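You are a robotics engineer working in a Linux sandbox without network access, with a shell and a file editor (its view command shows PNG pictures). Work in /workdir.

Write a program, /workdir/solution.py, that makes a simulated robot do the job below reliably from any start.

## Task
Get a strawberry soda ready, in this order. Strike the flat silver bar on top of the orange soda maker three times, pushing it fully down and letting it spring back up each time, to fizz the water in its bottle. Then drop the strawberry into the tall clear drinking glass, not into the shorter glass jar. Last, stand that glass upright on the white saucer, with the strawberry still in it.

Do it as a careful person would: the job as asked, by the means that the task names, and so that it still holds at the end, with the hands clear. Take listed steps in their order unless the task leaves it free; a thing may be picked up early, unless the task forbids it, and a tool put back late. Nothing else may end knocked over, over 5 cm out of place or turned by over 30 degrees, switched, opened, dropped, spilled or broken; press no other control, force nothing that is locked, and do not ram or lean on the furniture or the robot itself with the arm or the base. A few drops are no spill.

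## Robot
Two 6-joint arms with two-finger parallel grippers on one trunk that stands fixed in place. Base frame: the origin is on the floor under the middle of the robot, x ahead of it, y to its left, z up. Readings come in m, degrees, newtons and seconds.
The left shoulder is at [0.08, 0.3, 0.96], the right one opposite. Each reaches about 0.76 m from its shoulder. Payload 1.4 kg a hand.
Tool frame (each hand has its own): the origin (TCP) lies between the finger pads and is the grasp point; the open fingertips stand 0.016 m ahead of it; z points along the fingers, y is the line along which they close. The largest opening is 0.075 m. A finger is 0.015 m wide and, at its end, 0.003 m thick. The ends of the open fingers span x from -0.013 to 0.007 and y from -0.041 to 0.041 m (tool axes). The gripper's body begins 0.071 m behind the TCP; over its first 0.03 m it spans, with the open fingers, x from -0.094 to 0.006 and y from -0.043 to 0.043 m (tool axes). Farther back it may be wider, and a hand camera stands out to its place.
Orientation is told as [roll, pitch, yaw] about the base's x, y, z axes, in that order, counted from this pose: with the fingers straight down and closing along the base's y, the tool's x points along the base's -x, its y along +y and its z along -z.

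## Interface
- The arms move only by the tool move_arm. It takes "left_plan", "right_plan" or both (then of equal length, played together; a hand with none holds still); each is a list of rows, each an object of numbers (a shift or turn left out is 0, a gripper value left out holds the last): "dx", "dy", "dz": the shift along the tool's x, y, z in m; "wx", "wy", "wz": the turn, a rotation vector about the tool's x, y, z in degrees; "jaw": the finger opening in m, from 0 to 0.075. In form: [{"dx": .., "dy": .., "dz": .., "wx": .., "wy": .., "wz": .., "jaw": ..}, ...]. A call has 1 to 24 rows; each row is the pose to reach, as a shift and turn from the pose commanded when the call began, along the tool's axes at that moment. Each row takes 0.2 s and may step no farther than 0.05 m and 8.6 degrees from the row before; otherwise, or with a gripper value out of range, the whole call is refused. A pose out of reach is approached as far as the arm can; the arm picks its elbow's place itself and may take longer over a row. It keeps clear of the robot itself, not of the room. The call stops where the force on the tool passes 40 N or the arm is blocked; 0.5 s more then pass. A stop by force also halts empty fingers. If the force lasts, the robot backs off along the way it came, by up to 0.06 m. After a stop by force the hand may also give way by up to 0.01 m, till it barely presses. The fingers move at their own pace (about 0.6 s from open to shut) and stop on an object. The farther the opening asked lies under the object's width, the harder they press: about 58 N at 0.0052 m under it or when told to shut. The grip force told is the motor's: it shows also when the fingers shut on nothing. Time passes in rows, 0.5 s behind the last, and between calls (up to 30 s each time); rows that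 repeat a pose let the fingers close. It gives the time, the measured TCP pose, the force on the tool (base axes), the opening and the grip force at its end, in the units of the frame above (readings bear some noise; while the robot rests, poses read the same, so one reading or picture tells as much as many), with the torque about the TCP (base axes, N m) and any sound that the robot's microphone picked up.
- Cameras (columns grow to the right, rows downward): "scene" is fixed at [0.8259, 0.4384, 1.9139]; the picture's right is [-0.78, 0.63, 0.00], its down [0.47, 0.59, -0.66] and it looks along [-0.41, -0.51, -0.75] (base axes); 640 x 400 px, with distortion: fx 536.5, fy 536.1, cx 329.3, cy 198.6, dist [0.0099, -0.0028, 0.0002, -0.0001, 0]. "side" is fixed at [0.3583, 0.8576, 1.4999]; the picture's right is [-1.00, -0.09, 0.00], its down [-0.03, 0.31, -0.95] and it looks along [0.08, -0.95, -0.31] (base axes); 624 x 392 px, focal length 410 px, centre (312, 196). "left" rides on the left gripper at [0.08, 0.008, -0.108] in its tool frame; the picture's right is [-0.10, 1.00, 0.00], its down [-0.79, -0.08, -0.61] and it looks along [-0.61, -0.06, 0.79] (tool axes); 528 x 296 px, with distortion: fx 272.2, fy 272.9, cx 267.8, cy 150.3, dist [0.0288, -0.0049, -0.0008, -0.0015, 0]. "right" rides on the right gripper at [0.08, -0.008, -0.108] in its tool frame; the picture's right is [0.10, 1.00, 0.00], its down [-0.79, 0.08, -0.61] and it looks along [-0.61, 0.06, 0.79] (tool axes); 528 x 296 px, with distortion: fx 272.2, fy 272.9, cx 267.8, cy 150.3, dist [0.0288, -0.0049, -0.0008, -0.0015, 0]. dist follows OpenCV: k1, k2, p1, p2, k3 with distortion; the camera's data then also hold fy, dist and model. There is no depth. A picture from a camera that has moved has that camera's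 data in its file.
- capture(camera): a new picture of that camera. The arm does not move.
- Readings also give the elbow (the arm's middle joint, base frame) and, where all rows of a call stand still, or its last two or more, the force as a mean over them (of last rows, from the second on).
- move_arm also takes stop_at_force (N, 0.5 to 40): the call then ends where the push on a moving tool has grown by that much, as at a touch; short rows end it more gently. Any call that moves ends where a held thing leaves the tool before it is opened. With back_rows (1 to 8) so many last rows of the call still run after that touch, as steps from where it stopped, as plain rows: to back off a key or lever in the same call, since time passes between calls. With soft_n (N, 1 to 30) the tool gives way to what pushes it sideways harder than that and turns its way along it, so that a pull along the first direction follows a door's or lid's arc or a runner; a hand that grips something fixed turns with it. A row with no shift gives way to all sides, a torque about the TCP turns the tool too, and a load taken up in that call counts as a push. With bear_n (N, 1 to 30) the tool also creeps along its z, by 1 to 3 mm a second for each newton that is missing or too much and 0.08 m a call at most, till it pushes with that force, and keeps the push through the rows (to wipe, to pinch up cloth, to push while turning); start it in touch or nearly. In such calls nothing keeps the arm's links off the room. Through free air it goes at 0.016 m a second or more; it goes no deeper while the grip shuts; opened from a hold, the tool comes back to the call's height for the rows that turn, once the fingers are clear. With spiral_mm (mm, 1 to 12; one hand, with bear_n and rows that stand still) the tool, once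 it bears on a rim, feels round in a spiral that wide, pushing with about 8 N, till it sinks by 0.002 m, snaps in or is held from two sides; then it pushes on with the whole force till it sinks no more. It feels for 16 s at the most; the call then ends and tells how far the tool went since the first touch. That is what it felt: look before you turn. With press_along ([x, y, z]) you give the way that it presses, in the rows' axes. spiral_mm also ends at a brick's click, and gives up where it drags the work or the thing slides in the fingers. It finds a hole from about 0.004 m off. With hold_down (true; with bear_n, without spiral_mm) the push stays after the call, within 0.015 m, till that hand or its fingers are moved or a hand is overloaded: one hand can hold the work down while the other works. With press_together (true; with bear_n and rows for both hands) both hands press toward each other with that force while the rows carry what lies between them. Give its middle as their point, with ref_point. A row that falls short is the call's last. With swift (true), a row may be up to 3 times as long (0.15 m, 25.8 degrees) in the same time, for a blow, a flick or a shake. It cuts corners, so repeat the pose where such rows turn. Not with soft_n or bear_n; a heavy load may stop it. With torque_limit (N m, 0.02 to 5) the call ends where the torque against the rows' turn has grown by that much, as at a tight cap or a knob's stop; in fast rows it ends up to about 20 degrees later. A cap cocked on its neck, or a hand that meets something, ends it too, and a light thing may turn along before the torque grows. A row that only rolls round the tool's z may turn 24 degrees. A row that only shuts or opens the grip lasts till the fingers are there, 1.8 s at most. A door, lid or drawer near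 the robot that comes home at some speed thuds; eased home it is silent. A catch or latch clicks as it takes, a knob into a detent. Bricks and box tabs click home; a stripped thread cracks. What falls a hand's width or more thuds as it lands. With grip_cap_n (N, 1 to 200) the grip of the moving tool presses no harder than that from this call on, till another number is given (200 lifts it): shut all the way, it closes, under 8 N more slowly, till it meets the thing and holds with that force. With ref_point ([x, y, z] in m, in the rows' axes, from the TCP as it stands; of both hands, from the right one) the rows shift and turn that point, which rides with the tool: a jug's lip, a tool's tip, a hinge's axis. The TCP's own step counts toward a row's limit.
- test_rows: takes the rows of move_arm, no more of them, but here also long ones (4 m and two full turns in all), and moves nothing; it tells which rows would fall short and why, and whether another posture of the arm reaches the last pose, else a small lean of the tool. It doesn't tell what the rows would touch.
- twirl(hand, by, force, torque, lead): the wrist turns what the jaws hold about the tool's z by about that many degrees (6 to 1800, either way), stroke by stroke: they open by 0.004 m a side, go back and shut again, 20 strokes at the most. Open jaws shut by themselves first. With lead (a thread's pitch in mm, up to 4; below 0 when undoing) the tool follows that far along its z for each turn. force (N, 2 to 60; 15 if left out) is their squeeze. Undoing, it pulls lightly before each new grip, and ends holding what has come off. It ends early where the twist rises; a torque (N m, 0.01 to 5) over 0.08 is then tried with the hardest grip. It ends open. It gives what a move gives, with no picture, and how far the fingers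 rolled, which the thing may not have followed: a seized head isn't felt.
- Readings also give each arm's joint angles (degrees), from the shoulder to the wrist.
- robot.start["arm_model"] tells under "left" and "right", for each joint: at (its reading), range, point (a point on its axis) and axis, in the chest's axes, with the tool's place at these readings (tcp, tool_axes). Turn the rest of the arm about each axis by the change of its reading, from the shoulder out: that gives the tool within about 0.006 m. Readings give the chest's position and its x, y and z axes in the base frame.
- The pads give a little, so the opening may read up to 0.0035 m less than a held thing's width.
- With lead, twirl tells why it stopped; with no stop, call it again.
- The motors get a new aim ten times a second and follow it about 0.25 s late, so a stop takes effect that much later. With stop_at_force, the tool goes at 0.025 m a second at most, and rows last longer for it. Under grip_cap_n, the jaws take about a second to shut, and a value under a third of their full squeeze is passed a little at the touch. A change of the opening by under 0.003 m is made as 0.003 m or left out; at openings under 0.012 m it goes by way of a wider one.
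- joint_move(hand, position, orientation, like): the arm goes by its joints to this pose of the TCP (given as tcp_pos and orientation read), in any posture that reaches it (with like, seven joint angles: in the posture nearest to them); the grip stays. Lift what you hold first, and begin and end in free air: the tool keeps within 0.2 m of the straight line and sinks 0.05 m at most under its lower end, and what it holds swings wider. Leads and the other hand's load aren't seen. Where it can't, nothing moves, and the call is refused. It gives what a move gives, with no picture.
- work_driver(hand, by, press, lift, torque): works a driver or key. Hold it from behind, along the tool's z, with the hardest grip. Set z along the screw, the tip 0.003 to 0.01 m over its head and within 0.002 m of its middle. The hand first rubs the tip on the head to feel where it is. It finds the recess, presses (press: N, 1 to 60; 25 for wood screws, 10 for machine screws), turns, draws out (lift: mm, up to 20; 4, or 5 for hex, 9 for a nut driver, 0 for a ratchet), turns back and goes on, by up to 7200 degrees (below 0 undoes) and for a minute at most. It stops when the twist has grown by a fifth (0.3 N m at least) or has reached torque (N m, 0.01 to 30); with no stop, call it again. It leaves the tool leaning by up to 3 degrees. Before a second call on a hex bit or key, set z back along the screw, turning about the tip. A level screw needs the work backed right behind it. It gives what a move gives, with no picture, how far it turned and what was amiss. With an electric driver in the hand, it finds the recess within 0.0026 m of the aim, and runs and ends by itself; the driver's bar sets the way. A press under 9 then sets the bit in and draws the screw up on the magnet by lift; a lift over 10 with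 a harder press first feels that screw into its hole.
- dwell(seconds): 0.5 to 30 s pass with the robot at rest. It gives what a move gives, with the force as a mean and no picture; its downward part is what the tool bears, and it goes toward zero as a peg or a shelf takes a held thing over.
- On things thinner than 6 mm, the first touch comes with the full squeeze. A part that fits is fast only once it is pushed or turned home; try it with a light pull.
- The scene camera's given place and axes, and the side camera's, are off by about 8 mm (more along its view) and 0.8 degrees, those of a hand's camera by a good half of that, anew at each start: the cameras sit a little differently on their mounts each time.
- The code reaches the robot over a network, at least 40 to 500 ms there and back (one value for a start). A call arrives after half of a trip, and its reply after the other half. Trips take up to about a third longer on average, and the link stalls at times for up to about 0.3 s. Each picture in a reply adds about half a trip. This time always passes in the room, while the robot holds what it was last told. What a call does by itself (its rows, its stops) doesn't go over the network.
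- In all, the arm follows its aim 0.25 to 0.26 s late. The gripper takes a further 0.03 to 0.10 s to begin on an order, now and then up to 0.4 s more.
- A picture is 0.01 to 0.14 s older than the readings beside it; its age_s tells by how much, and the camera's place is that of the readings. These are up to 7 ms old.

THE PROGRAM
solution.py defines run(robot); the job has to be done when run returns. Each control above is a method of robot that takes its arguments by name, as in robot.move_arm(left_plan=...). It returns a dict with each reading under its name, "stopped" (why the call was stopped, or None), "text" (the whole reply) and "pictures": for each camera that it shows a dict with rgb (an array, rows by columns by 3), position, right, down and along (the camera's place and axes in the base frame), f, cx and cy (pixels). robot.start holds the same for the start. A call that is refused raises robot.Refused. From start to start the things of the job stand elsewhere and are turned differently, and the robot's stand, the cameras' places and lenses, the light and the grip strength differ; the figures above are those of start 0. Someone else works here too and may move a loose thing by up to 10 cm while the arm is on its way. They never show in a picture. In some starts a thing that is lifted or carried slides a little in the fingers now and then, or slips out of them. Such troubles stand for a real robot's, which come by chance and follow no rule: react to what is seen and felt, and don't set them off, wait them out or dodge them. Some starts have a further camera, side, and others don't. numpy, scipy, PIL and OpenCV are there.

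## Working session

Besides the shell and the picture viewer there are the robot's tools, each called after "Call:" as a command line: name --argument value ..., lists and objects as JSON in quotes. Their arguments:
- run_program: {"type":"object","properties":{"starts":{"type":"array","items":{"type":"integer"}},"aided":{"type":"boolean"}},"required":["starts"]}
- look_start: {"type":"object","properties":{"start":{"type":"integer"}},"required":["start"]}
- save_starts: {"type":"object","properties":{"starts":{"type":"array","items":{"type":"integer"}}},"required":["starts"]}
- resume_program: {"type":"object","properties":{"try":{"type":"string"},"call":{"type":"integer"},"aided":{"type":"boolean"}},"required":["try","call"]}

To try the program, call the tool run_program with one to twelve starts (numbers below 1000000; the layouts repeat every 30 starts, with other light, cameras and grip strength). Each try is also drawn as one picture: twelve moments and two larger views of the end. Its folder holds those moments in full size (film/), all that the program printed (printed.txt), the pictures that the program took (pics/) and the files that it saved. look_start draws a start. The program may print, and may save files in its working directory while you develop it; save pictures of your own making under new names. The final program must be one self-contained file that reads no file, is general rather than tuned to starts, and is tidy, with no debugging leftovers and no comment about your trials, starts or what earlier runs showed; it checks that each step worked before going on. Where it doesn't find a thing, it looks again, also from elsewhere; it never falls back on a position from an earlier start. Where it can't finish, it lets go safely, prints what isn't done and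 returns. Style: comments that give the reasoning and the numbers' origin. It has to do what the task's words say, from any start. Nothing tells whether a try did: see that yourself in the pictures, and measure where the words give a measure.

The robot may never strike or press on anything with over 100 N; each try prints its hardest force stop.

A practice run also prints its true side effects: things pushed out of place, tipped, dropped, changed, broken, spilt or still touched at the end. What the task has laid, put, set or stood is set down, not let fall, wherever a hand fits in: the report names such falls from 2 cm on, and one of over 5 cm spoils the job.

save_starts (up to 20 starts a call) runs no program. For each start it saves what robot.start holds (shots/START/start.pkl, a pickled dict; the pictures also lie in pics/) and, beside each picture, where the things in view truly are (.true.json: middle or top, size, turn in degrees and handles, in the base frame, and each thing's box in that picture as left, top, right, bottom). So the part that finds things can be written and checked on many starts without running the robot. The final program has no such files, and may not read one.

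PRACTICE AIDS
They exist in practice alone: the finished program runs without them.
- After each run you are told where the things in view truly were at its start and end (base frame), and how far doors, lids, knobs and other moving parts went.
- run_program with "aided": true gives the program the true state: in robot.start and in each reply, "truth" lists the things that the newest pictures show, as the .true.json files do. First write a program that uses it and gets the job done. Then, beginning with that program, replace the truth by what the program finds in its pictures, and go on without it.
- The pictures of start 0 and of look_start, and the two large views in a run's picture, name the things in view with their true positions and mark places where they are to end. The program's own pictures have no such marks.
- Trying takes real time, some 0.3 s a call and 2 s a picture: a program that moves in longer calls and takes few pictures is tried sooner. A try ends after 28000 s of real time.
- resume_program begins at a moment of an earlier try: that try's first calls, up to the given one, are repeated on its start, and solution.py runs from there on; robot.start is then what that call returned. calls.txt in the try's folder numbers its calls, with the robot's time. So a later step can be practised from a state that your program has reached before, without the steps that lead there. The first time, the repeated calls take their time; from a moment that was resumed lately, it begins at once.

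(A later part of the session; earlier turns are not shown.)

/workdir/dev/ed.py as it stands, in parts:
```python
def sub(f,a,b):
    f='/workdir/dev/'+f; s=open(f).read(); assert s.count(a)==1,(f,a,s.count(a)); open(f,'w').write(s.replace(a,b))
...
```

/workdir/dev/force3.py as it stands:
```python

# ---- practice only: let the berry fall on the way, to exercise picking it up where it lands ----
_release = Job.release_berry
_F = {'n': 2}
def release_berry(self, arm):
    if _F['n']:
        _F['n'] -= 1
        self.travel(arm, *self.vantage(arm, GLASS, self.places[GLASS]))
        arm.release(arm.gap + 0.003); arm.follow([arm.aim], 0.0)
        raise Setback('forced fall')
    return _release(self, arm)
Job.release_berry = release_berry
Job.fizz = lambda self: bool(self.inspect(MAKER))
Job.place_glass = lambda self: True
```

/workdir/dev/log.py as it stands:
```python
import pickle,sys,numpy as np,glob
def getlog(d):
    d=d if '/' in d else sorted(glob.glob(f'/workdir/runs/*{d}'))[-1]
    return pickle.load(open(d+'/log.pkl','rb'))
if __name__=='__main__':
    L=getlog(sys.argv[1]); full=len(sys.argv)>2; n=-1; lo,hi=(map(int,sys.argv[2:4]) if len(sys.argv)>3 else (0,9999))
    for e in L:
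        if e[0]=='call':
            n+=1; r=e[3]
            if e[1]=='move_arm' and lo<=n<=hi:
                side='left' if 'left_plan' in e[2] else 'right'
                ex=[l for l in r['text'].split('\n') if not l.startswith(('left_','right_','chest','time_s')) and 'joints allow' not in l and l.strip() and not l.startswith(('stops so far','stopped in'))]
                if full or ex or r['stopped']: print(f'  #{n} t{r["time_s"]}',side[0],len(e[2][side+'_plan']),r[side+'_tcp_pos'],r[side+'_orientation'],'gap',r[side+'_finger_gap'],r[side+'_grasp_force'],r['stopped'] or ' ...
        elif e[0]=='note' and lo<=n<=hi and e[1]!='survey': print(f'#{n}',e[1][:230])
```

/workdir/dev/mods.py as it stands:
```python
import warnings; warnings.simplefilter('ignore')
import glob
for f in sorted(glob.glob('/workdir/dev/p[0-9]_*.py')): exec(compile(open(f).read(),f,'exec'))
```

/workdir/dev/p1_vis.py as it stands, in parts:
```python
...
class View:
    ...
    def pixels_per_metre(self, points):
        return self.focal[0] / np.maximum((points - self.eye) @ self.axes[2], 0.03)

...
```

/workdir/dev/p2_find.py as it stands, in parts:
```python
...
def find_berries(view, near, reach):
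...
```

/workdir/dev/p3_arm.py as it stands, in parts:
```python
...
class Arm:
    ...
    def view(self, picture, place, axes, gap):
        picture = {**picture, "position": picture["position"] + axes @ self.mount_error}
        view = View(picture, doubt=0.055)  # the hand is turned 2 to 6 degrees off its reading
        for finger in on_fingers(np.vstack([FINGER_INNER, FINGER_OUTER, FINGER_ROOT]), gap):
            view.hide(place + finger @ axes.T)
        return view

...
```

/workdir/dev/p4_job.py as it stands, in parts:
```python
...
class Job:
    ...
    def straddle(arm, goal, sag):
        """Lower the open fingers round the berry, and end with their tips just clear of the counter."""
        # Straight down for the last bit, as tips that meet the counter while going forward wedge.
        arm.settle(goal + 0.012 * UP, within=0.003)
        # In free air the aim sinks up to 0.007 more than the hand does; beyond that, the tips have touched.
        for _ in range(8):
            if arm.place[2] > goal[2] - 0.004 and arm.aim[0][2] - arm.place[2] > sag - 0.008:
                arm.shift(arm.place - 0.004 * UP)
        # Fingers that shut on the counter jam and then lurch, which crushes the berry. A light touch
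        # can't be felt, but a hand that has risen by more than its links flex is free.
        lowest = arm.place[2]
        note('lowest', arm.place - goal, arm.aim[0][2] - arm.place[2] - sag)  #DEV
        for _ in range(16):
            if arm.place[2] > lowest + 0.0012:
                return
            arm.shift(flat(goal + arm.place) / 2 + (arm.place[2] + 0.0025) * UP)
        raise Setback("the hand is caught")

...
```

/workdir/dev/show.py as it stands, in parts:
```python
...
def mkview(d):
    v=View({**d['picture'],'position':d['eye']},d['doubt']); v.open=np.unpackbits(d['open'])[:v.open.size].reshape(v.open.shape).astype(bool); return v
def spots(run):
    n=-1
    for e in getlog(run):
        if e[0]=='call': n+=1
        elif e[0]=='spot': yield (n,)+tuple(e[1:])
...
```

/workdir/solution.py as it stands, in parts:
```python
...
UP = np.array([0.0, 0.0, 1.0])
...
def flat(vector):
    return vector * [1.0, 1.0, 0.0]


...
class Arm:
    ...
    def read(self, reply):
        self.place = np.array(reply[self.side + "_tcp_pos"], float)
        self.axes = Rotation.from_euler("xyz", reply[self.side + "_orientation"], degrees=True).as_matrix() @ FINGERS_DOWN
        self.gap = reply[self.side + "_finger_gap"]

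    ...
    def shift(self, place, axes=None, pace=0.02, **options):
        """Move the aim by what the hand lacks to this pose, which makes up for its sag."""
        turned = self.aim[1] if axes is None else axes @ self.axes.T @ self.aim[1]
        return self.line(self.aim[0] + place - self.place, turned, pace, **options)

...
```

```bash
cd /workdir/dev && python3 log.py 029_start39 261 359 | cut -c1-200 | grep -v "^  #" ; cat show.py
```

```text
#261 SETBACK the glass was in the way
#268 glass [[[0.5140, -0.0250, 0.8930], 0.6200, 0.8700], [[0.5160, -0.0230, 0.8870], 0.6100, 0.8400]] true [0.518, -0.035, 0.945]
#270 strawberry [[[0.4580, 0.0960, 0.8790], 0.7700, 1.0000]] true [0.459, 0.084, 0.901]
#270 berry plan right [44.8864, 25.0000] 44.8864
#273 strawberry [[[0.4640, 0.0930, 0.8840], 0.7700, 1.0000]] true [0.459, 0.084, 0.901]
#275 strawberry [[[0.4770, 0.1040, 0.8710], 0.4600, 1.0000], [[0.5050, 0.1280, 0.8330], 0.4400, 1.0000]] true [0.459, 0.084, 0.901]
#275 SETBACK the strawberry isn't where it was
#280 glass [[[0.5190, -0.0220, 0.8880], 0.6100, 0.9000]] true [0.518, -0.035, 0.945]
#282 strawberry [[[0.4560, 0.0950, 0.8820], 0.7600, 1.0000]] true [0.459, 0.084, 0.901]
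#282 berry plan right [44.9624, 25.0000] 44.9624
#285 strawberry [[[0.4730, 0.1050, 0.8690], 0.5700, 1.0000], [[0.5030, 0.1300, 0.8200], 0.3400, 1.0000]] true [0.459, 0.084, 0.901]
#287 strawberry [[[0.5040, 0.1250, 0.8420], 0.4900, 1.0000], [[0.4750, 0.0960, 0.8780], 0.3800, 1.0000]] true [0.459, 0.084, 0.901]
#287 SETBACK the strawberry isn't where it was
#292 glass [[[0.5180, -0.0270, 0.8900], 0.6900, 0.9600], [[0.5170, -0.0270, 0.8900], 0.6900, 0.9600]] true [0.518, -0.035, 0.945]
#296 strawberry [[[0.4650, 0.0820, 0.8890], 0.7700, 1.0000]] true [0.459, 0.084, 0.901]
#296 berry plan left [-58.3248, 20.0000] -28.0942
#299 strawberry [[[0.4610, 0.0800, 0.8920], 0.7400, 1.0000]] true [0.459, 0.084, 0.901]
#302 strawberry [[[0.4600, 0.0790, 0.8900], 0.7200, 1.0000]] true [0.459, 0.084, 0.901]
#307 lowest [0.0009, -0.0007, -0.0] -0.0104
#313 straddle [-0.002, 0.0011, 0.0033]
#314 strawberry gap 0.0306
#314 SETBACK the fingers missed the strawberry
#321 glass [[[0.5150, -0.0250, 0.8880], 0.7100, 0.9600], [[0.5150, -0.0250, 0.8880], 0.7100, 0.9600]] true [0.518, -0.035, 0.945]
#323 strawberry [[[0.4570, 0.0960, 0.8770], 0.7500, 1.0000]] true [0.459, 0.084, 0.901]
#323 berry plan right [44.9063, 25.0000] 44.9063
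#326 strawberry [[[0.4660, 0.0920, 0.8830], 0.7700, 1.0000]] true [0.459, 0.084, 0.901]
#328 strawberry [[[0.5020, 0.1290, 0.8340], 0.4600, 1.0000], [[0.4770, 0.1050, 0.8710], 0.4500, 1.0000]] true [0.459, 0.084, 0.901]
#328 SETBACK the strawberry isn't where it was
#333 glass [[[0.5180, -0.0260, 0.8870], 0.6300, 0.8600], [[0.5180, -0.0260, 0.8870], 0.6300, 0.8600]] true [0.518, -0.035, 0.945]
#335 strawberry [[[0.4590, 0.0960, 0.8780], 0.7700, 1.0000]] true [0.459, 0.084, 0.901]
#335 berry plan right [44.7843, 25.0000] 44.7843
#338 strawberry [[[0.4640, 0.0930, 0.8830], 0.7600, 1.0000]] true [0.459, 0.084, 0.901]
#340 strawberry [[[0.4770, 0.1030, 0.8720], 0.4700, 1.0000], [[0.5050, 0.1270, 0.8350], 0.4600, 1.0000]] true [0.459, 0.084, 0.901]
#340 SETBACK the strawberry isn't where it was
#345 glass [[[0.5200, -0.0220, 0.8870], 0.6100, 0.8900], [[0.5190, -0.0220, 0.8870], 0.6000, 0.8900]] true [0.518, -0.035, 0.945]
#347 strawberry [[[0.4570, 0.0960, 0.8820], 0.7600, 1.0000]] true [0.459, 0.084, 0.901]
#347 berry plan right [44.9589, 25.0000] 44.9589
#350 strawberry [[[0.4640, 0.0930, 0.8830], 0.7700, 1.0000]] true [0.459, 0.084, 0.901]
#354 strawberry [[[0.4760, 0.1040, 0.8720], 0.4700, 1.0000], [[0.5020, 0.1280, 0.8350], 0.4500, 1.0000]] true [0.459, 0.084, 0.901]
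#354 SETBACK the strawberry isn't where it was
import sys
from mods import *
from common import *
from log import getlog
def mkview(d):
    v=View({**d['picture'],'position':d['eye']},d['doubt']); v.open=np.unpackbits(d['open'])[:v.open.size].reshape(v.open.shape).astype(bool); return v
def spots(run):
    n=-1
    for e in getlog(run):
        if e[0]=='call': n+=1
        elif e[0]=='spot': yield (n,)+tuple(e[1:])
def draw(v,name,found,s=1,T=None):
    im=cv2.resize(v.rgb,None,fx=s,fy=s,interpolation=cv2.INTER_CUBIC) if s!=1 else v.rgb.copy()
    for k,f in enumerate(found[:1]):
        f=Sighting(**f) if isinstance(f,dict) else f
        def rg(r,h): a=np.linspace(0,2*np.pi,40); return v.project(f.place+np.c_[r*np.cos(a),r*np.sin(a),np.full(40,h)]@f.axes.T)
        c=(0,255,0)
        if name=='glass': poly(im,rg(.033,.11),c,s); poly(im,rg(.027,.008),c,s)
        elif name=='saucer': poly(im,rg(.07,.023),c,s)
        elif name=='strawberry': poly(im,rg(.0135,.008),c,s)
        elif name=='soda maker':
            for pts,_ in MAKER_PARTS:
                h=cv2.convexHull(v.project(f.place+pts@f.axes.T).astype(np.float32))[:,0]; poly(im,np.vstack([h,h[:1]]),c,s)
    return im
if __name__=='__main__':
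    run=sys.argv[1]; want=list(map(int,sys.argv[2:]))
    ims=[]
    for n,name,d,found,T in spots(run):
        if want and n not in want: continue
        v=mkview(d); ims.append(label(draw(v,name,found),f'{n} {name} '+(f"{found[0]['score']:.2f} {found[0]['share']:.2f}" if found else '-')))
    save('/workdir/dev/o.png',grid(ims,3 if len(ims)>4 else 2))
```

```bash
cd /workdir/dev && python3 show.py 029_start39 270 273 275 285 287 302 && cat p2_find.py
```

```text
# ---------------------------------------------------------------------------------------------
# Finding things. A pose is (x, y, z of the foot, lean toward x, lean toward y[, turn]).
# ---------------------------------------------------------------------------------------------

@dataclass
class Sighting:
    place: np.ndarray   # the point under the thing's middle, on what it stands on
    axes: np.ndarray    # columns: the thing's own x, y and up
    score: float        # how well the picture bears it out: 0 not at all, about 0.8 at best
    share: float = 1.0  # the part of its outline that is in view

    def point(self, own):
        return self.place + self.axes @ own


def axes_of(poses):
    up = unit(np.c_[poses[:, 3:5], np.ones(len(poses))])
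    turn = poses[:, 5] if poses.shape[1] > 5 else np.zeros(len(poses))
    side = unit(np.cross(up, np.c_[np.cos(turn), np.sin(turn), np.zeros(len(poses))]))
    return np.stack([np.cross(side, up), side, up], -1)


def height_error(view, poses):
    return ((view.eye - poses[:, :3]) * axes_of(poses)[:, :, 2]).sum(1) - view.height


def oddness(view, poses):
    """Squared standard scores of poses, for things that stand upright on the counter."""
    return ((height_error(view, poses) / view.height_doubt) ** 2
            + ((poses[:, 3:5] - view.lean) ** 2).sum(1) / view.doubt ** 2)


def scatter(view, near, reach, count):
    """Likely poses of something upright, strewn over a disc of the counter."""
    noise = np.random.default_rng(0)
    angle, distance = noise.uniform(0, 2 * np.pi, count), reach * np.sqrt(noise.uniform(0, 1, count))
    poses = np.c_[near[0] + distance * np.cos(angle), near[1] + distance * np.sin(angle), np.zeros(count),
                  noise.normal(view.lean, 0.6 * view.doubt, (count, 2))]
    poses[:, 2] = height_error(view, poses) + noise.normal(0, view.height_doubt / 2, count)
    return poses


class Lathe:
    """Points of a round thing, by radius, angle from the side facing the camera, and height."""

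    def __init__(self, view, poses):
        self.foot, self.up = poses[:, None, :3], axes_of(poses)[:, None, :, 2]
        to_eye = view.eye - self.foot
        self.eye_height = (to_eye * self.up).sum(-1, keepdims=True)
        to_eye = to_eye - self.eye_height * self.up
        self.eye_distance = np.linalg.norm(to_eye, axis=-1, keepdims=True)
        self.near = unit(to_eye)
        self.side = np.cross(self.up, self.near)

    def at(self, radius, angle, height):
        return self.foot + radius * (np.cos(angle) * self.near + np.sin(angle) * self.side) + height * self.up


def like(step, expected):
    """About 1 for a step of the expected size; 0 for none, and for one far too big to be it."""
    ratio = step / expected
    return ratio / (1 + (ratio / 2) ** 4)


def glass_evidence(view, poses, width, height=GLASS_HEIGHT):
    """Rows of signs for a glass at each pose, about 1 each if it is there, and NaN where hidden."""
    def radius(level):
        # Of its hollow. The wall around that is 0.004 thick.
        return 0.026 + 0.006 * (level - GLASS_FLOOR) / (height - GLASS_FLOOR)

    glass = Lathe(view, poses)
    graze = np.arccos(np.clip(radius(glass.eye_height) / glass.eye_distance, -0.99, 0.99))
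    levels = spread_over(GLASS_FLOOR, height, 12)
    signs = []
    for hand in (1, -1):
        # From outside, each side shows as a step to darker, then a dark line where the tint sets in.
        outer, inner = (view.edge(glass.at(radius(levels) + wall, hand * graze, levels), -hand * glass.side)
                        for wall in (0.004, 0.0))
        signs += [np.tanh(-view.step("light", outer, width) / 0.15),
                  np.tanh(view.groove("light", inner, 2 * width) / 0.1),
                  like(view.step("tint", inner, width), 0.03)]
    near = spread_over(-0.85, 0.85, 12) * graze
    far = np.pi + spread_over(-0.85, 0.85, 12) * (np.pi - graze)
    # Across the floor's edge and either half of the rim, one more wall lies toward the other end.
    for angles, level, other in ((near, GLASS_FLOOR, height), (near, height, GLASS_FLOOR),
                                 (far, height, GLASS_FLOOR)):
        arc = glass.at(radius(level), angles, level)
        edge = view.edge(arc, glass.at(radius(other), angles, other) - arc)
        signs.append(like(view.step("tint", edge, width), 0.02))
    # Jugs and bottles look much alike, but they stand on wood or coloured plastic.
    ground = view.sample("plain", 2, view.project(glass.at(0.04, spread_over(-2, 2, 10), 0)))
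    return np.hstack(signs) * np.minimum(np.nan_to_num(ground, nan=1).mean(1, keepdims=True) + 0.2, 1)


def jar_evidence(view, poses, width):
    return glass_evidence(view, poses, width, JAR_HEIGHT)


def saucer_evidence(view, poses, width):
    """The rim is a little greener than the counter, and brighter (all that is left in glare)."""
    saucer = Lathe(view, poses)
    rim = saucer.at(SAUCER_RADIUS, spread_over(-np.pi, np.pi, 48), SAUCER_HEIGHT)
    edge = view.edge(rim, saucer.at(0, 0, SAUCER_HEIGHT) - rim)
    return (like(view.step("tint", edge, width), 0.02) + np.tanh(view.step("light", edge, width) / 0.15)) / 2


def best_apart(poses, scores, count):
    """The best poses of those that lie 0.015 or more from a better one."""
    chosen = []
    while len(chosen) < count and np.isfinite(scores).any():
        chosen.append(poses[np.argmax(scores)])
        scores = np.where(np.linalg.norm(poses[:, :3] - chosen[-1][:3], axis=1) < 0.015, -np.inf, scores)
    return chosen


def search(view, evidence, near, reach, keep=5):
    """The best few fits of a round thing within `reach` of `near`, best first."""
    def fit(poses, width, hidden=0.0):
        return np.nan_to_num(evidence(view, poses, width), nan=hidden).mean(1) - 0.008 * oddness(view, poses)

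    def score(poses, width, hidden=0.0):
        # Things mostly stay put, so a fit well over 0.015 from `near` has to be better by 0.12.
        return fit(poses, width, hidden) + 0.12 / (1 + (apart(poses[:, :3], near) / 0.015) ** 2)

    def fair(poses, width):
        # Hidden signs count half of what true ones do, else the fit would shrink from what hides it.
        return score(poses, width, hidden=0.3)

    # From 8 mm, which draws in a rough guess, to 2 mm; but never finer than colours are sharp.
    widths = np.maximum(np.array([0.008, 0.005, 0.003, 0.002]) * view.pixels_per_metre(near), [3, 2.5, 2, 1.5])
    poses = np.vstack([scatter(view, near, 0.02, 2000), scatter(view, near, reach, int(min(4e5 * reach ** 2, 40000)))])
    poses = poses[in_working_area(poses[:, :3])][:30000]  # cv2.remap takes under 32768 rows
    if len(poses) == 0:
        return []
    spread = np.array([0.008] * 3 + [0.6 * view.doubt] * 2)
    poses = refine(score, best_apart(poses, score(poses, widths[0]), 24), spread, widths[:2], 64)
    poses = refine(fair, best_apart(poses, score(poses, widths[1]), keep), spread / 2, widths[1:], 128)
    poses = poses[np.argsort(-fair(poses, widths[2]))]
    shares = np.isfinite(evidence(view, poses, widths[3])).mean(1)
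    found = map(Sighting, poses[:, :3], axes_of(poses), fit(poses, widths[2]), shares)
    return [sighting for sighting in found if apart(sighting.place, near) < reach + 0.02 and in_working_area(sighting.place)]


def find_saucers(view, near, reach):
    return search(view, saucer_evidence, near, reach)


def find_glasses(view, near, reach):
    return search(view, glass_evidence, near, reach)


def is_jar(view, glass):
    """The jar is the same glass but shorter. The more of a glass is hidden, the better it fits as one, too."""
    margin = 0.09 + 0.3 * (1 - glass.share)
    return any(jar.score > glass.score + margin for jar in search(view, jar_evidence, glass.place, 0.04, keep=2))


# The berry's side, as (radius, height over its centre) when it stands on its leaves.
BERRY_PROFILE = np.array([(0.007, -0.0145), (0.0135, -0.0075), (0.011, 0.0045), (0.0025, 0.0155)])


def berry_extent(cosines):
    """How far the berry reaches from its centre in directions at these cosines to its axis."""
    cosines = np.clip(cosines, -1, 1)[..., None]
    return (BERRY_PROFILE[:, 0] * np.sqrt(1 - cosines ** 2) + BERRY_PROFILE[:, 1] * cosines).max(-1)


def fit_berry(view, outline):
    """Place the berry so that it touches all planes that touch the outline, however it lies."""
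    rays = view.rays(outline)
    middle = unit(rays.mean(0))
    across = unit(np.cross(middle, view.axes[0]))
    angles = spread_over(0, 2 * np.pi, 24)
    ways = np.cos(angles) * across + np.sin(angles) * np.cross(middle, across)
    slopes = (rays @ ways.T) / (rays @ middle)[:, None]
    # Where the outline runs along a finger or the picture's edge, it isn't the berry's own.
    free = cv2.erode(view.open.astype(np.uint8), np.ones((5, 5), np.uint8), borderValue=0)
    columns, rows = outline[slopes.argmax(0)].T
    own = free[rows, columns] > 0
    if own.sum() < 10:
        return None
    normals = unit(ways - slopes.max(0)[:, None] * middle)[own]
    distance = BERRY_RADIUS / np.mean(slopes.max(0))
    # The outline is good to about a pixel as a whole. The counter's height is the second gauge of
    # distance, good to 8 mm and to what the camera's doubtful tilt makes of the way there.
    edge_doubt = (distance / view.focal[0] + 0.0002) * np.sqrt(len(normals)) / 2
    counter_doubt = 0.008 + view.doubt * distance * np.linalg.norm(flat(middle))
    lies = np.vstack([UP, unit(np.random.default_rng(0).standard_normal((150, 3)))])
    depths = berry_extent(-lies[:, 2])
    system = np.vstack([normals / edge_doubt, UP / counter_doubt])
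    wanted = np.vstack([-berry_extent(normals @ lies.T) / edge_doubt,
                        (COUNTER + depths - view.eye[2]) / counter_doubt])
    centres = np.linalg.lstsq(system, wanted, rcond=None)[0]
    misfits = ((system @ centres - wanted) ** 2).sum(0)
    misfits[1:] += 0.15  # it stands unless the outline says otherwise
    best = np.argmin(misfits)
    return Sighting(view.eye + centres[:, best] - depths[best] * UP, np.eye(3),
                    0.8 * np.exp(-misfits[best] / 20), own.mean())


def find_berries(view, near, reach):
    red = cv2.GaussianBlur(view.layers["red"], (0, 0), 0.7)
    found = []
    outlines, _ = cv2.findContours(((red > 0.25) & view.open).astype(np.uint8),
                                   cv2.RETR_EXTERNAL, cv2.CHAIN_APPROX_NONE)
    for outline in outlines:
        left, top, width, height = cv2.boundingRect(outline)
        if cv2.contourArea(outline) >= 12 and red[top:top + height, left:left + width].max() > 0.55:
            found.append(fit_berry(view, outline[:, 0]))
    return sorted((berry for berry in found if berry and apart(berry.place, near) < reach),
                  key=lambda berry: -berry.score)


def over_berry(view):
    """The line of sight over the top of the berry in a held glass, at worst the steepest in view."""
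    # The hand's camera hangs upside down, and the glass fills the middle of its picture.
    column = int(view.centre[0])
    red = (view.layers["red"] > 0.25)[:int(view.centre[1]), column - 70:column + 70]
    _, _, patches, _ = cv2.connectedComponentsWithStats(red.astype(np.uint8))
    _, row = max([(100, 0)] + [(area, top + height) for _, top, _, height, area in patches[1:]])
    return view.rays([(column, row)])[0]


def block(low, high, rounding=0.0):
    """Points that span a box with rounded edges."""
    low, high = np.array(low), np.array(high)
    corner = (high - low) / 2 - rounding + rounding * unit(np.array(list(itertools.product((0, 1), repeat=3)))[1:])
    return np.vstack([(low + high) / 2 + corner * signs for signs in itertools.product((-1, 1), repeat=3)])


def pillar(x, *rings):
    """Points that span an upright round part, from its rings' (radius, height)."""
    angles = spread_over(0, 2 * np.pi, 20)
    return np.vstack([np.c_[x + radius * np.cos(angles), radius * np.sin(angles), np.full(20, height)]
                      for radius, height in rings])


# The soda maker (x runs from its middle to its back), fitted to its outline in pictures. Each part
# has 1 if it is orange, and hides those before it: plate, column, bottle, head, bar.
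MAKER_PARTS = [(block((-0.12, -0.065, 0.0), (0.12, 0.065, 0.02), 0.008), 1),
               (pillar(0.066, (0.048, 0.02), (0.048, 0.329)), 1),
               (pillar(-0.05, (0.04, 0.025), (0.04, 0.135), (0.019, 0.27)), 0),
               (block((-0.087, -0.037, 0.27), (0.05, 0.037, 0.329), 0.015), 1),
               (block((-0.1, -0.018, 0.352), (0.065, 0.018, 0.362)), 0)]
BAR_END = np.array([-0.09, 0.0, 0.362])  # on top of the bar, 0.01 from its free end


def find_makers(view, near, reach):
    """Draw the soda maker over the picture, and move it till it covers the orange."""
    orange = cv2.dilate(view.layers["orange"], np.ones((3, 3), np.uint8))  # its edges shine white
    gain = ((np.round(2 * orange) - 1) * view.open).astype(np.float32)
    size = np.count_nonzero(gain > 0)
    if size < 300:
        return []

    def tally(poses):
        """For each pose: the pixels in view that it covers, and of these the orange less the rest."""
        axes = axes_of(poses).transpose(0, 2, 1)
        corners = [np.round(16 * view.project(poses[:, None, :3] + points @ axes)).astype(np.int32)
                   for points, _ in MAKER_PARTS]
        for k in range(len(poses)):
            drawn = np.zeros(gain.shape, np.uint8)
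            for pixels, (_, colour) in zip(corners, MAKER_PARTS):
                cv2.fillConvexPoly(drawn, cv2.convexHull(pixels[k]), colour, cv2.LINE_8, 4)
            drawn &= view.open
            area = cv2.countNonZero(drawn)
            yield area, cv2.mean(gain, drawn)[0] * area

    def score(poses, _=None):
        # Its bottle faces the robot, give or take 0.3 rad.
        covered = np.array([value for _, value in tally(poses)]) / size
        return covered - 0.003 * (oddness(view, poses) + (poses[:, 5] / 0.3) ** 2)

    poses = np.pad(scatter(view, near, reach, 1500), ((0, 0), (0, 1)))
    spread = [0.02, 0.02, 0.012, 0.5 * view.doubt, 0.5 * view.doubt, 0.15]
    pose = refine(score, [poses[np.argmax(score(poses))]], spread, [None] * 4)
    area, value = next(tally(pose))
    return [Sighting(pose[0, :3], axes_of(pose)[0], 0.8 * value / max(area, 1000))]
```

View /workdir/dev/o.png

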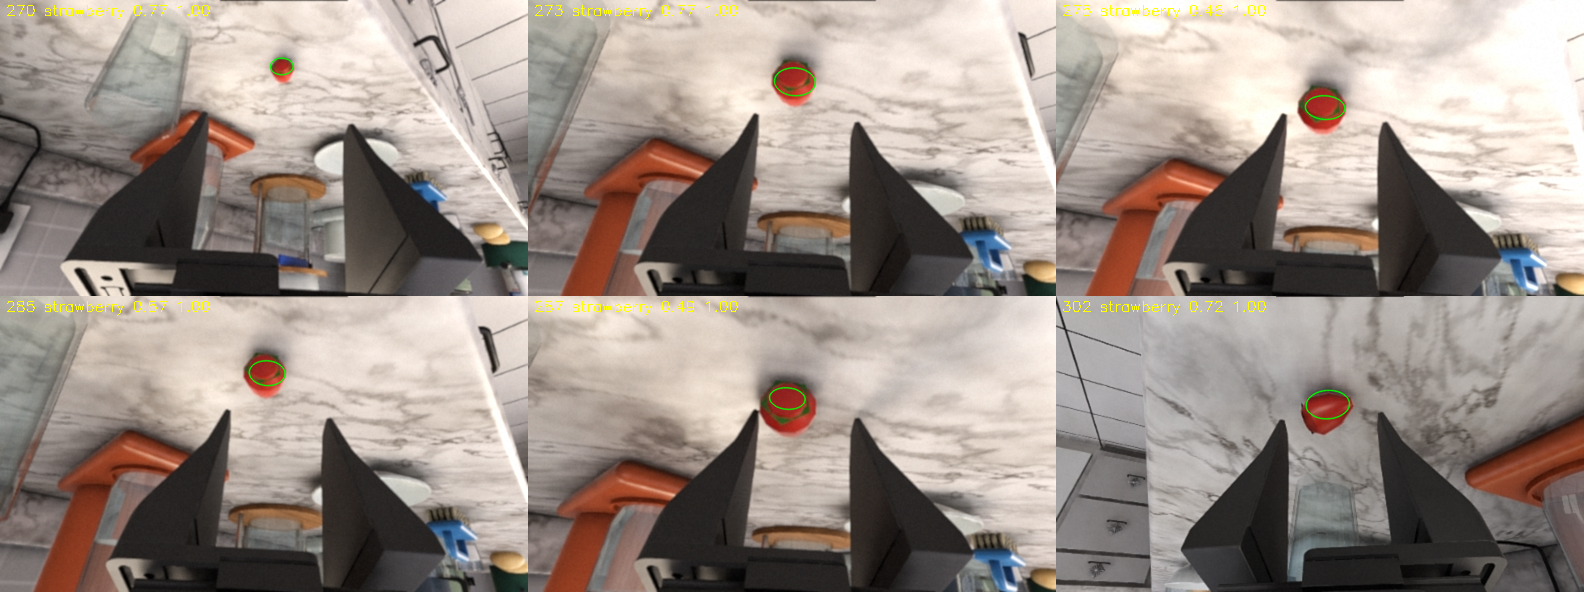

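```bash
cd /workdir/dev && cat p1_vis.py; cat mods.py ed.py t54.py
```

```text
# ---------------------------------------------------------------------------------------------
# Pictures
# ---------------------------------------------------------------------------------------------

class View:
    """One picture with its camera. Fitting needs only the steps across edges in a few layers."""

    def __init__(self, picture, doubt=0.015):
        self.eye = np.array(picture["position"], float)
        # A camera that is turned wrong sees the counter lean, but still from its own true height.
        self.lean, self.doubt = np.zeros(2), doubt  # rad
        self.height, self.height_doubt = self.eye[2] - COUNTER, 0.012
        self.axes = np.array([picture["right"], picture["down"], picture["along"]], float)
        self.focal = np.array([picture["f"], picture.get("fy", picture["f"])], float)
        self.centre = np.array([picture["cx"], picture["cy"]], float)
        self.rgb = picture['rgb']; self.picture = picture  #DEV
        self.dist = np.array(picture.get("dist", np.zeros(5)), float)
        # Logarithms make steps independent of the lighting; the 8 tames the grain in shadows.
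        red, green, blue = np.moveaxis(np.log(picture["rgb"].astype(np.float32) + 8), 2, 0)
        # The kitchen is mostly grey, so the median of a colour is the camera's cast.
        warm, yellow = (layer - np.median(layer) for layer in (red - green, green - blue))
        # (warm, yellow) is (1.2, 0.1) on the berry, (0.7, 0.5) on the soda maker and (0.4, 0.6)
        # on wood. In "tint" the marble's brown veins cancel, while glass and china add 0.02 a wall;
        # it is left out on and beside strong colours, which would drown that. Glass dims grey but
        # only dulls orange, so warmth counts as "light", and either shows as a step down.
        loud = cv2.dilate((cv2.blur(warm, (3, 3)) > 0.3).astype(np.uint8), np.ones((5, 5), np.uint8)) > 0
        self.layers = {"light": (red + green + blue) / 3 + np.maximum(warm - 0.15, 0),
                       "tint": np.where(loud, np.nan, green - 0.65 * red - 0.35 * blue),
                       "plain": np.clip((0.3 - np.abs(warm + yellow)) / 0.15, 0, 1),
                       "red": warm - 1.5 * np.maximum(yellow, 0),
                       "orange": np.clip(np.minimum(warm - 0.7 * yellow, yellow - 0.1) / 0.2, 0, 1)}
        self.open = np.ones(red.shape, bool)  # False where the fingers hide the room
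        self.blurred = {}

    def trust(self, sighting):
        """Take the counter to lie as it did under a thing that was seen from much the same pose."""
        up = sighting.axes[:, 2]
        self.lean, self.doubt = up[:2] / up[2], 0.015
        self.height, self.height_doubt = (self.eye - sighting.place) @ up, 0.004
        return self

    def project(self, points):
        seen = (points - self.eye) @ self.axes.T
        depth = np.maximum(seen[..., 2], 0.005)
        x, y = np.clip(seen[..., 0] / depth, -2, 2), np.clip(seen[..., 1] / depth, -2, 2)
        k1, k2, p1, p2, k3 = self.dist
        r2 = x * x + y * y
        radial = 1 + r2 * (k1 + r2 * (k2 + r2 * k3))
        return np.stack([x * radial + 2 * p1 * x * y + p2 * (r2 + 2 * x * x),
                         y * radial + 2 * p2 * x * y + p1 * (r2 + 2 * y * y)], -1) * self.focal + self.centre

    def rays(self, pixels):
        ideal = (np.asarray(pixels, float) - self.centre) / self.focal
        ideal = cv2.undistortPoints(ideal.reshape(-1, 1, 2), np.eye(3), self.dist)[:, 0]
        return unit(np.c_[ideal, np.ones(len(ideal))] @ self.axes)

    def pixels_per_metre(self, points):
        return self.focal[0] / np.maximum((points - self.eye) @ self.axes[2], 0.03)

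    def hide(self, points):
        """Leave out what a convex body with these corners covers, and 3 px around it."""
        covered = np.zeros(self.open.shape, np.uint8)
        cv2.fillConvexPoly(covered, cv2.convexHull(np.round(self.project(points)).astype(np.int32)), 1)
        self.open &= cv2.dilate(covered, np.ones((7, 7), np.uint8)) == 0
        self.blurred = {}

    def sample(self, layer, blur, pixels):
        """Blurred values at rows of pixels; NaN where hidden or outside the picture."""
        if (layer, blur) not in self.blurred:
            known = self.open & np.isfinite(self.layers[layer])
            image = (cv2.GaussianBlur(np.where(known, self.layers[layer], 0), (0, 0), blur)
                     / (cv2.GaussianBlur(known.astype(np.float32), (0, 0), blur) + 1e-6))
            self.blurred[layer, blur] = np.where(known, image, np.nan).astype(np.float32)
        return cv2.remap(self.blurred[layer, blur], pixels.astype(np.float32), None,
                         cv2.INTER_LINEAR, borderValue=np.nan)

    def edge(self, points, inward):
        """Pixels and inward normals of curves (a row each), given the way inward in the room."""
        pixels = self.project(points)
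        normals = unit(np.gradient(pixels, axis=1))[..., ::-1] * [1, -1]
        normals *= np.sign((normals * (self.project(points + 1e-3 * inward) - pixels)).sum(-1, keepdims=True))
        return pixels, normals

    def step(self, layer, edge, width):
        """Inside minus outside, taken `width` px to either side of an edge."""
        pixels, normals = edge
        return (self.sample(layer, 0.6 * width, pixels + width * normals)
                - self.sample(layer, 0.6 * width, pixels - width * normals))

    def groove(self, layer, edge, width):
        """By how much a line is darker than the darker of its two sides, `width` px off."""
        pixels, normals = edge
        inside, line, outside = (self.sample(layer, 0.3 * width, pixels + side * width * normals) for side in (1, 0, -1))
        return np.minimum(inside, outside) - line


def refine(score, starts, spread, widths, count=200):
    """Climb score(tries, width) from each start by the cross-entropy method, from blurred to sharp."""
    noise = np.random.default_rng(0)
    means = np.array(starts, float)[:, None]
    covers = np.diag(np.square(spread))[None]
    for width in np.repeat(widths, 4):
        tries = means + noise.standard_normal((count, len(spread))) @ np.linalg.cholesky(covers).swapaxes(1, 2)
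        scores = score(tries.reshape(-1, len(spread)), width).reshape(-1, count, 1)
        steps = np.take_along_axis(tries, np.argsort(-scores, 1)[:, :count // 8], 1) - means
        covers = 0.3 * covers + 0.7 * steps.swapaxes(1, 2) @ steps / steps.shape[1]
        means = means + steps.mean(1, keepdims=True)
    return means[:, 0]
import warnings; warnings.simplefilter('ignore')
import glob
for f in sorted(glob.glob('/workdir/dev/p[0-9]_*.py')): exec(compile(open(f).read(),f,'exec'))
def sub(f,a,b):
    f='/workdir/dev/'+f; s=open(f).read(); assert s.count(a)==1,(f,a,s.count(a)); open(f,'w').write(s.replace(a,b))
def between(f,a,b,new):
    f='/workdir/dev/'+f; s=open(f).read(); assert s.count(a)==1,(f,a,s.count(a)); i=s.index(a); j=s.index(b,i+1) if b else len(s); open(f,'w').write(s[:i]+new+s[j:])
import sys,glob,re,os
from log import *
from scipy.spatial.transform import Rotation as R
FD=np.diag([-1.,1,-1])
def pose(r,s): return np.array(r[s+'_tcp_pos']), R.from_euler('xyz',r[s+'_orientation'],degrees=True).as_matrix()@FD
def offs(d,reset):
    L=getlog(d); calls=[e for e in L if e[0]=='call']
    aim={s:pose(calls[0][3],s) for s in('left','right')}; out=[]
    for n,c in enumerate(calls):
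        if c[1]!='move_arm': continue
        s='left' if 'left_plan' in c[2] else 'right'; row=c[2][s+'_plan'][-1]; p,a=aim[s]
        aim[s]=(p+a@[row['dx'],row['dy'],row['dz']], a@R.from_rotvec([row['wx'],row['wy'],row['wz']],degrees=True).as_matrix())
        oor='out of reach' in c[3]['text']
        if c[3]['stopped'] or (oor and reset): aim[s]=pose(c[3],s)
        m=pose(c[3],s)
        out.append((n,s,aim[s][0]-m[0],m[0],oor or bool(c[3]['stopped']),c[3][s+'_finger_gap'],c[3][s+'_grasp_force']))
    return out
if __name__=='__main__':
    for run,k in (('020_start12',74),('021_start40',171),('021_start43',143),('014_start22',61),('012_start19',224)):
        for reset in (True,False):
            o=offs('/workdir/runs/'+run,reset); s=[x[1] for x in o if x[0]==k][0]
            f=lambda sel:(np.mean([x[2] for x in sel],0)*1000).round().tolist() if sel else None
            hi=[x for x in o if x[1]==s and x[3][2]>1.0 and x[6]<15]
            print(run,'reset' if reset else 'keep ', 'first',f([x for x in hi if x[0]<40]),'before',f([x for x in hi if k-40<x[0]<k]),'after',f([x for x in hi if k<x[0]<k+50]))
    A=[];B=[]
    for d in sorted(glob.glob('/workdir/runs/02*_*')):
        o=offs(d,True)
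        for s in('left','right'):
            clean=True
            for x in o:
                if x[1]!=s: continue
                if x[4]: clean=False
                if 1.0<x[3][2]<1.15 and x[6]<15: (A if clean else B).append(x[2]*1000)
    for X in (A,B): print(len(X),np.percentile(X,[0,1,10,50,90,99,100],axis=0).round().T)
```

```bash
cd /workdir/dev && cp p2_find.py old/p2_find_c8.py && cp p4_job.py old/p4_job_c8.py && cat > /tmp/e.py <<'EOF'
import sys; sys.path.insert(0,'/workdir/dev')
from ed import *
sub('p2_find.py','''    found = []
    outlines, _ = cv2.findContours(((red > 0.25) & view.open).astype(np.uint8),
                                   cv2.RETR_EXTERNAL, cv2.CHAIN_APPROX_NONE)
''','''    # Seen from its stalk, the ring of leaves cuts the red in two; gaps of up to 0.006 are bridged.
    bridge = cv2.getStructuringElement(cv2.MORPH_ELLIPSE, (min(int(0.006 * view.pixels_per_metre(near)), 15) | 1,) * 2)
    whole = cv2.morphologyEx((red > 0.25).astype(np.uint8), cv2.MORPH_CLOSE, bridge)
    outlines, _ = cv2.findContours(whole & view.open, cv2.RETR_EXTERNAL, cv2.CHAIN_APPROX_NONE)
    found = []
''')
EOF
python3 /tmp/e.py && cat > t58.py <<'EOF'
from show import *
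import glob,os
D=[]
for d in sorted(glob.glob('/workdir/runs/02[0-9]_*')):
    if not os.path.exists(d+'/log.pkl'): continue
    for n,name,v,found,T in spots(d):
        if name!='strawberry' or 'strawberry' not in T: continue
        V=mkview(v); c=np.array(T['strawberry']['centre']); c[2]=0.89
        f=find_berries(V,c,0.14)
        old=found[0] if found else None
        if not f or not old:
            if bool(f)!=bool(old): print(d[-12:],n,'presence',bool(old),bool(f))
            continue
        dd=np.linalg.norm(f[0].place-old['place']); D.append(dd)
        if dd>0.002: print(d[-12:],n,'old',((old['place']-c)*1000).round(),round(old['score'],2),'new',((f[0].place-c)*1000).round(),round(f[0].score,2),len(found),len(f))
print(len(D),np.percentile(D,[50,90,99]))
EOF
python3 t58.py
```

```text
/022_start43 160 old [19.  9. -0.] 0.77 new [11.  4. -0.] 0.71 1 1
/028_start36 249 old [ 28. -15. -25.] 0.49 new [  3.   5. -21.] 0.69 1 1
/028_start36 259 old [ 20.  -7. -33.] 0.54 new [  0.   9. -24.] 0.7 1 1
/028_start36 271 old [ 20.  -6. -32.] 0.54 new [  2.  11. -25.] 0.7 1 1
/028_start36 283 old [ 21.  -6. -33.] 0.55 new [  1.   9. -25.] 0.69 1 1
/029_start32 212 old [  8.   6. -14.] 0.56 new [-3. -5.  2.] 0.76 2 1
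/029_start36 167 old [  5.   5. -23.] 0.56 new [ -5.   9. -11.] 0.76 2 1
/029_start36 177 old [  5.   4. -22.] 0.55 new [ -5.   9. -10.] 0.76 2 1
/029_start36 180 old [ 12.  -3. -23.] 0.52 new [-6.  4. -8.] 0.76 2 1
/029_start39 134 old [ 16. -17. -13.] 0.6 new [ 0. -7. -0.] 0.74 2 1
/029_start39 275 old [ 18.  20. -19.] 0.46 new [ 9.  8. -8.] 0.75 2 1
/029_start39 285 old [ 14.  21. -21.] 0.57 new [ 5.  9. -7.] 0.77 2 1
/029_start39 287 old [ 45.  41. -48.] 0.49 new [ 8.  6. -6.] 0.73 2 1
/029_start39 328 old [ 43.  45. -56.] 0.46 new [ 8.  9. -8.] 0.74 2 1
/029_start39 340 old [ 18.  19. -18.] 0.47 new [ 9.  8. -8.] 0.75 2 1
/029_start39 354 old [ 17.  20. -18.] 0.47 new [ 8.  8. -7.] 0.75 2 1
/029_start43 187 old [-2. -7. -0.] 0.59 new [-5. -8. -4.] 0.75 2 1
309 [0.00000000e+00 2.62633559e-06 2.66806948e-02]
```

```bash
cd /workdir/dev && cat > /tmp/e.py <<'EOF'
import sys; sys.path.insert(0,'/workdir/dev')
from ed import *
sub('p4_job.py','''            if arm.place[2] > lowest + 0.0012:
                return
            arm.shift(flat(goal + arm.place) / 2 + (arm.place[2] + 0.0025) * UP)
''','''            if arm.place[2] > lowest + 0.0008:
                return
            arm.shift(arm.place + 0.002 * UP)
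''')
EOF
python3 /tmp/e.py && cat p[0-9]_*.py devtail.py force3.py > ../solution.py && python3 -c "import ast;ast.parse(open('/workdir/solution.py').read())" && echo ok
```

```text
ok
```

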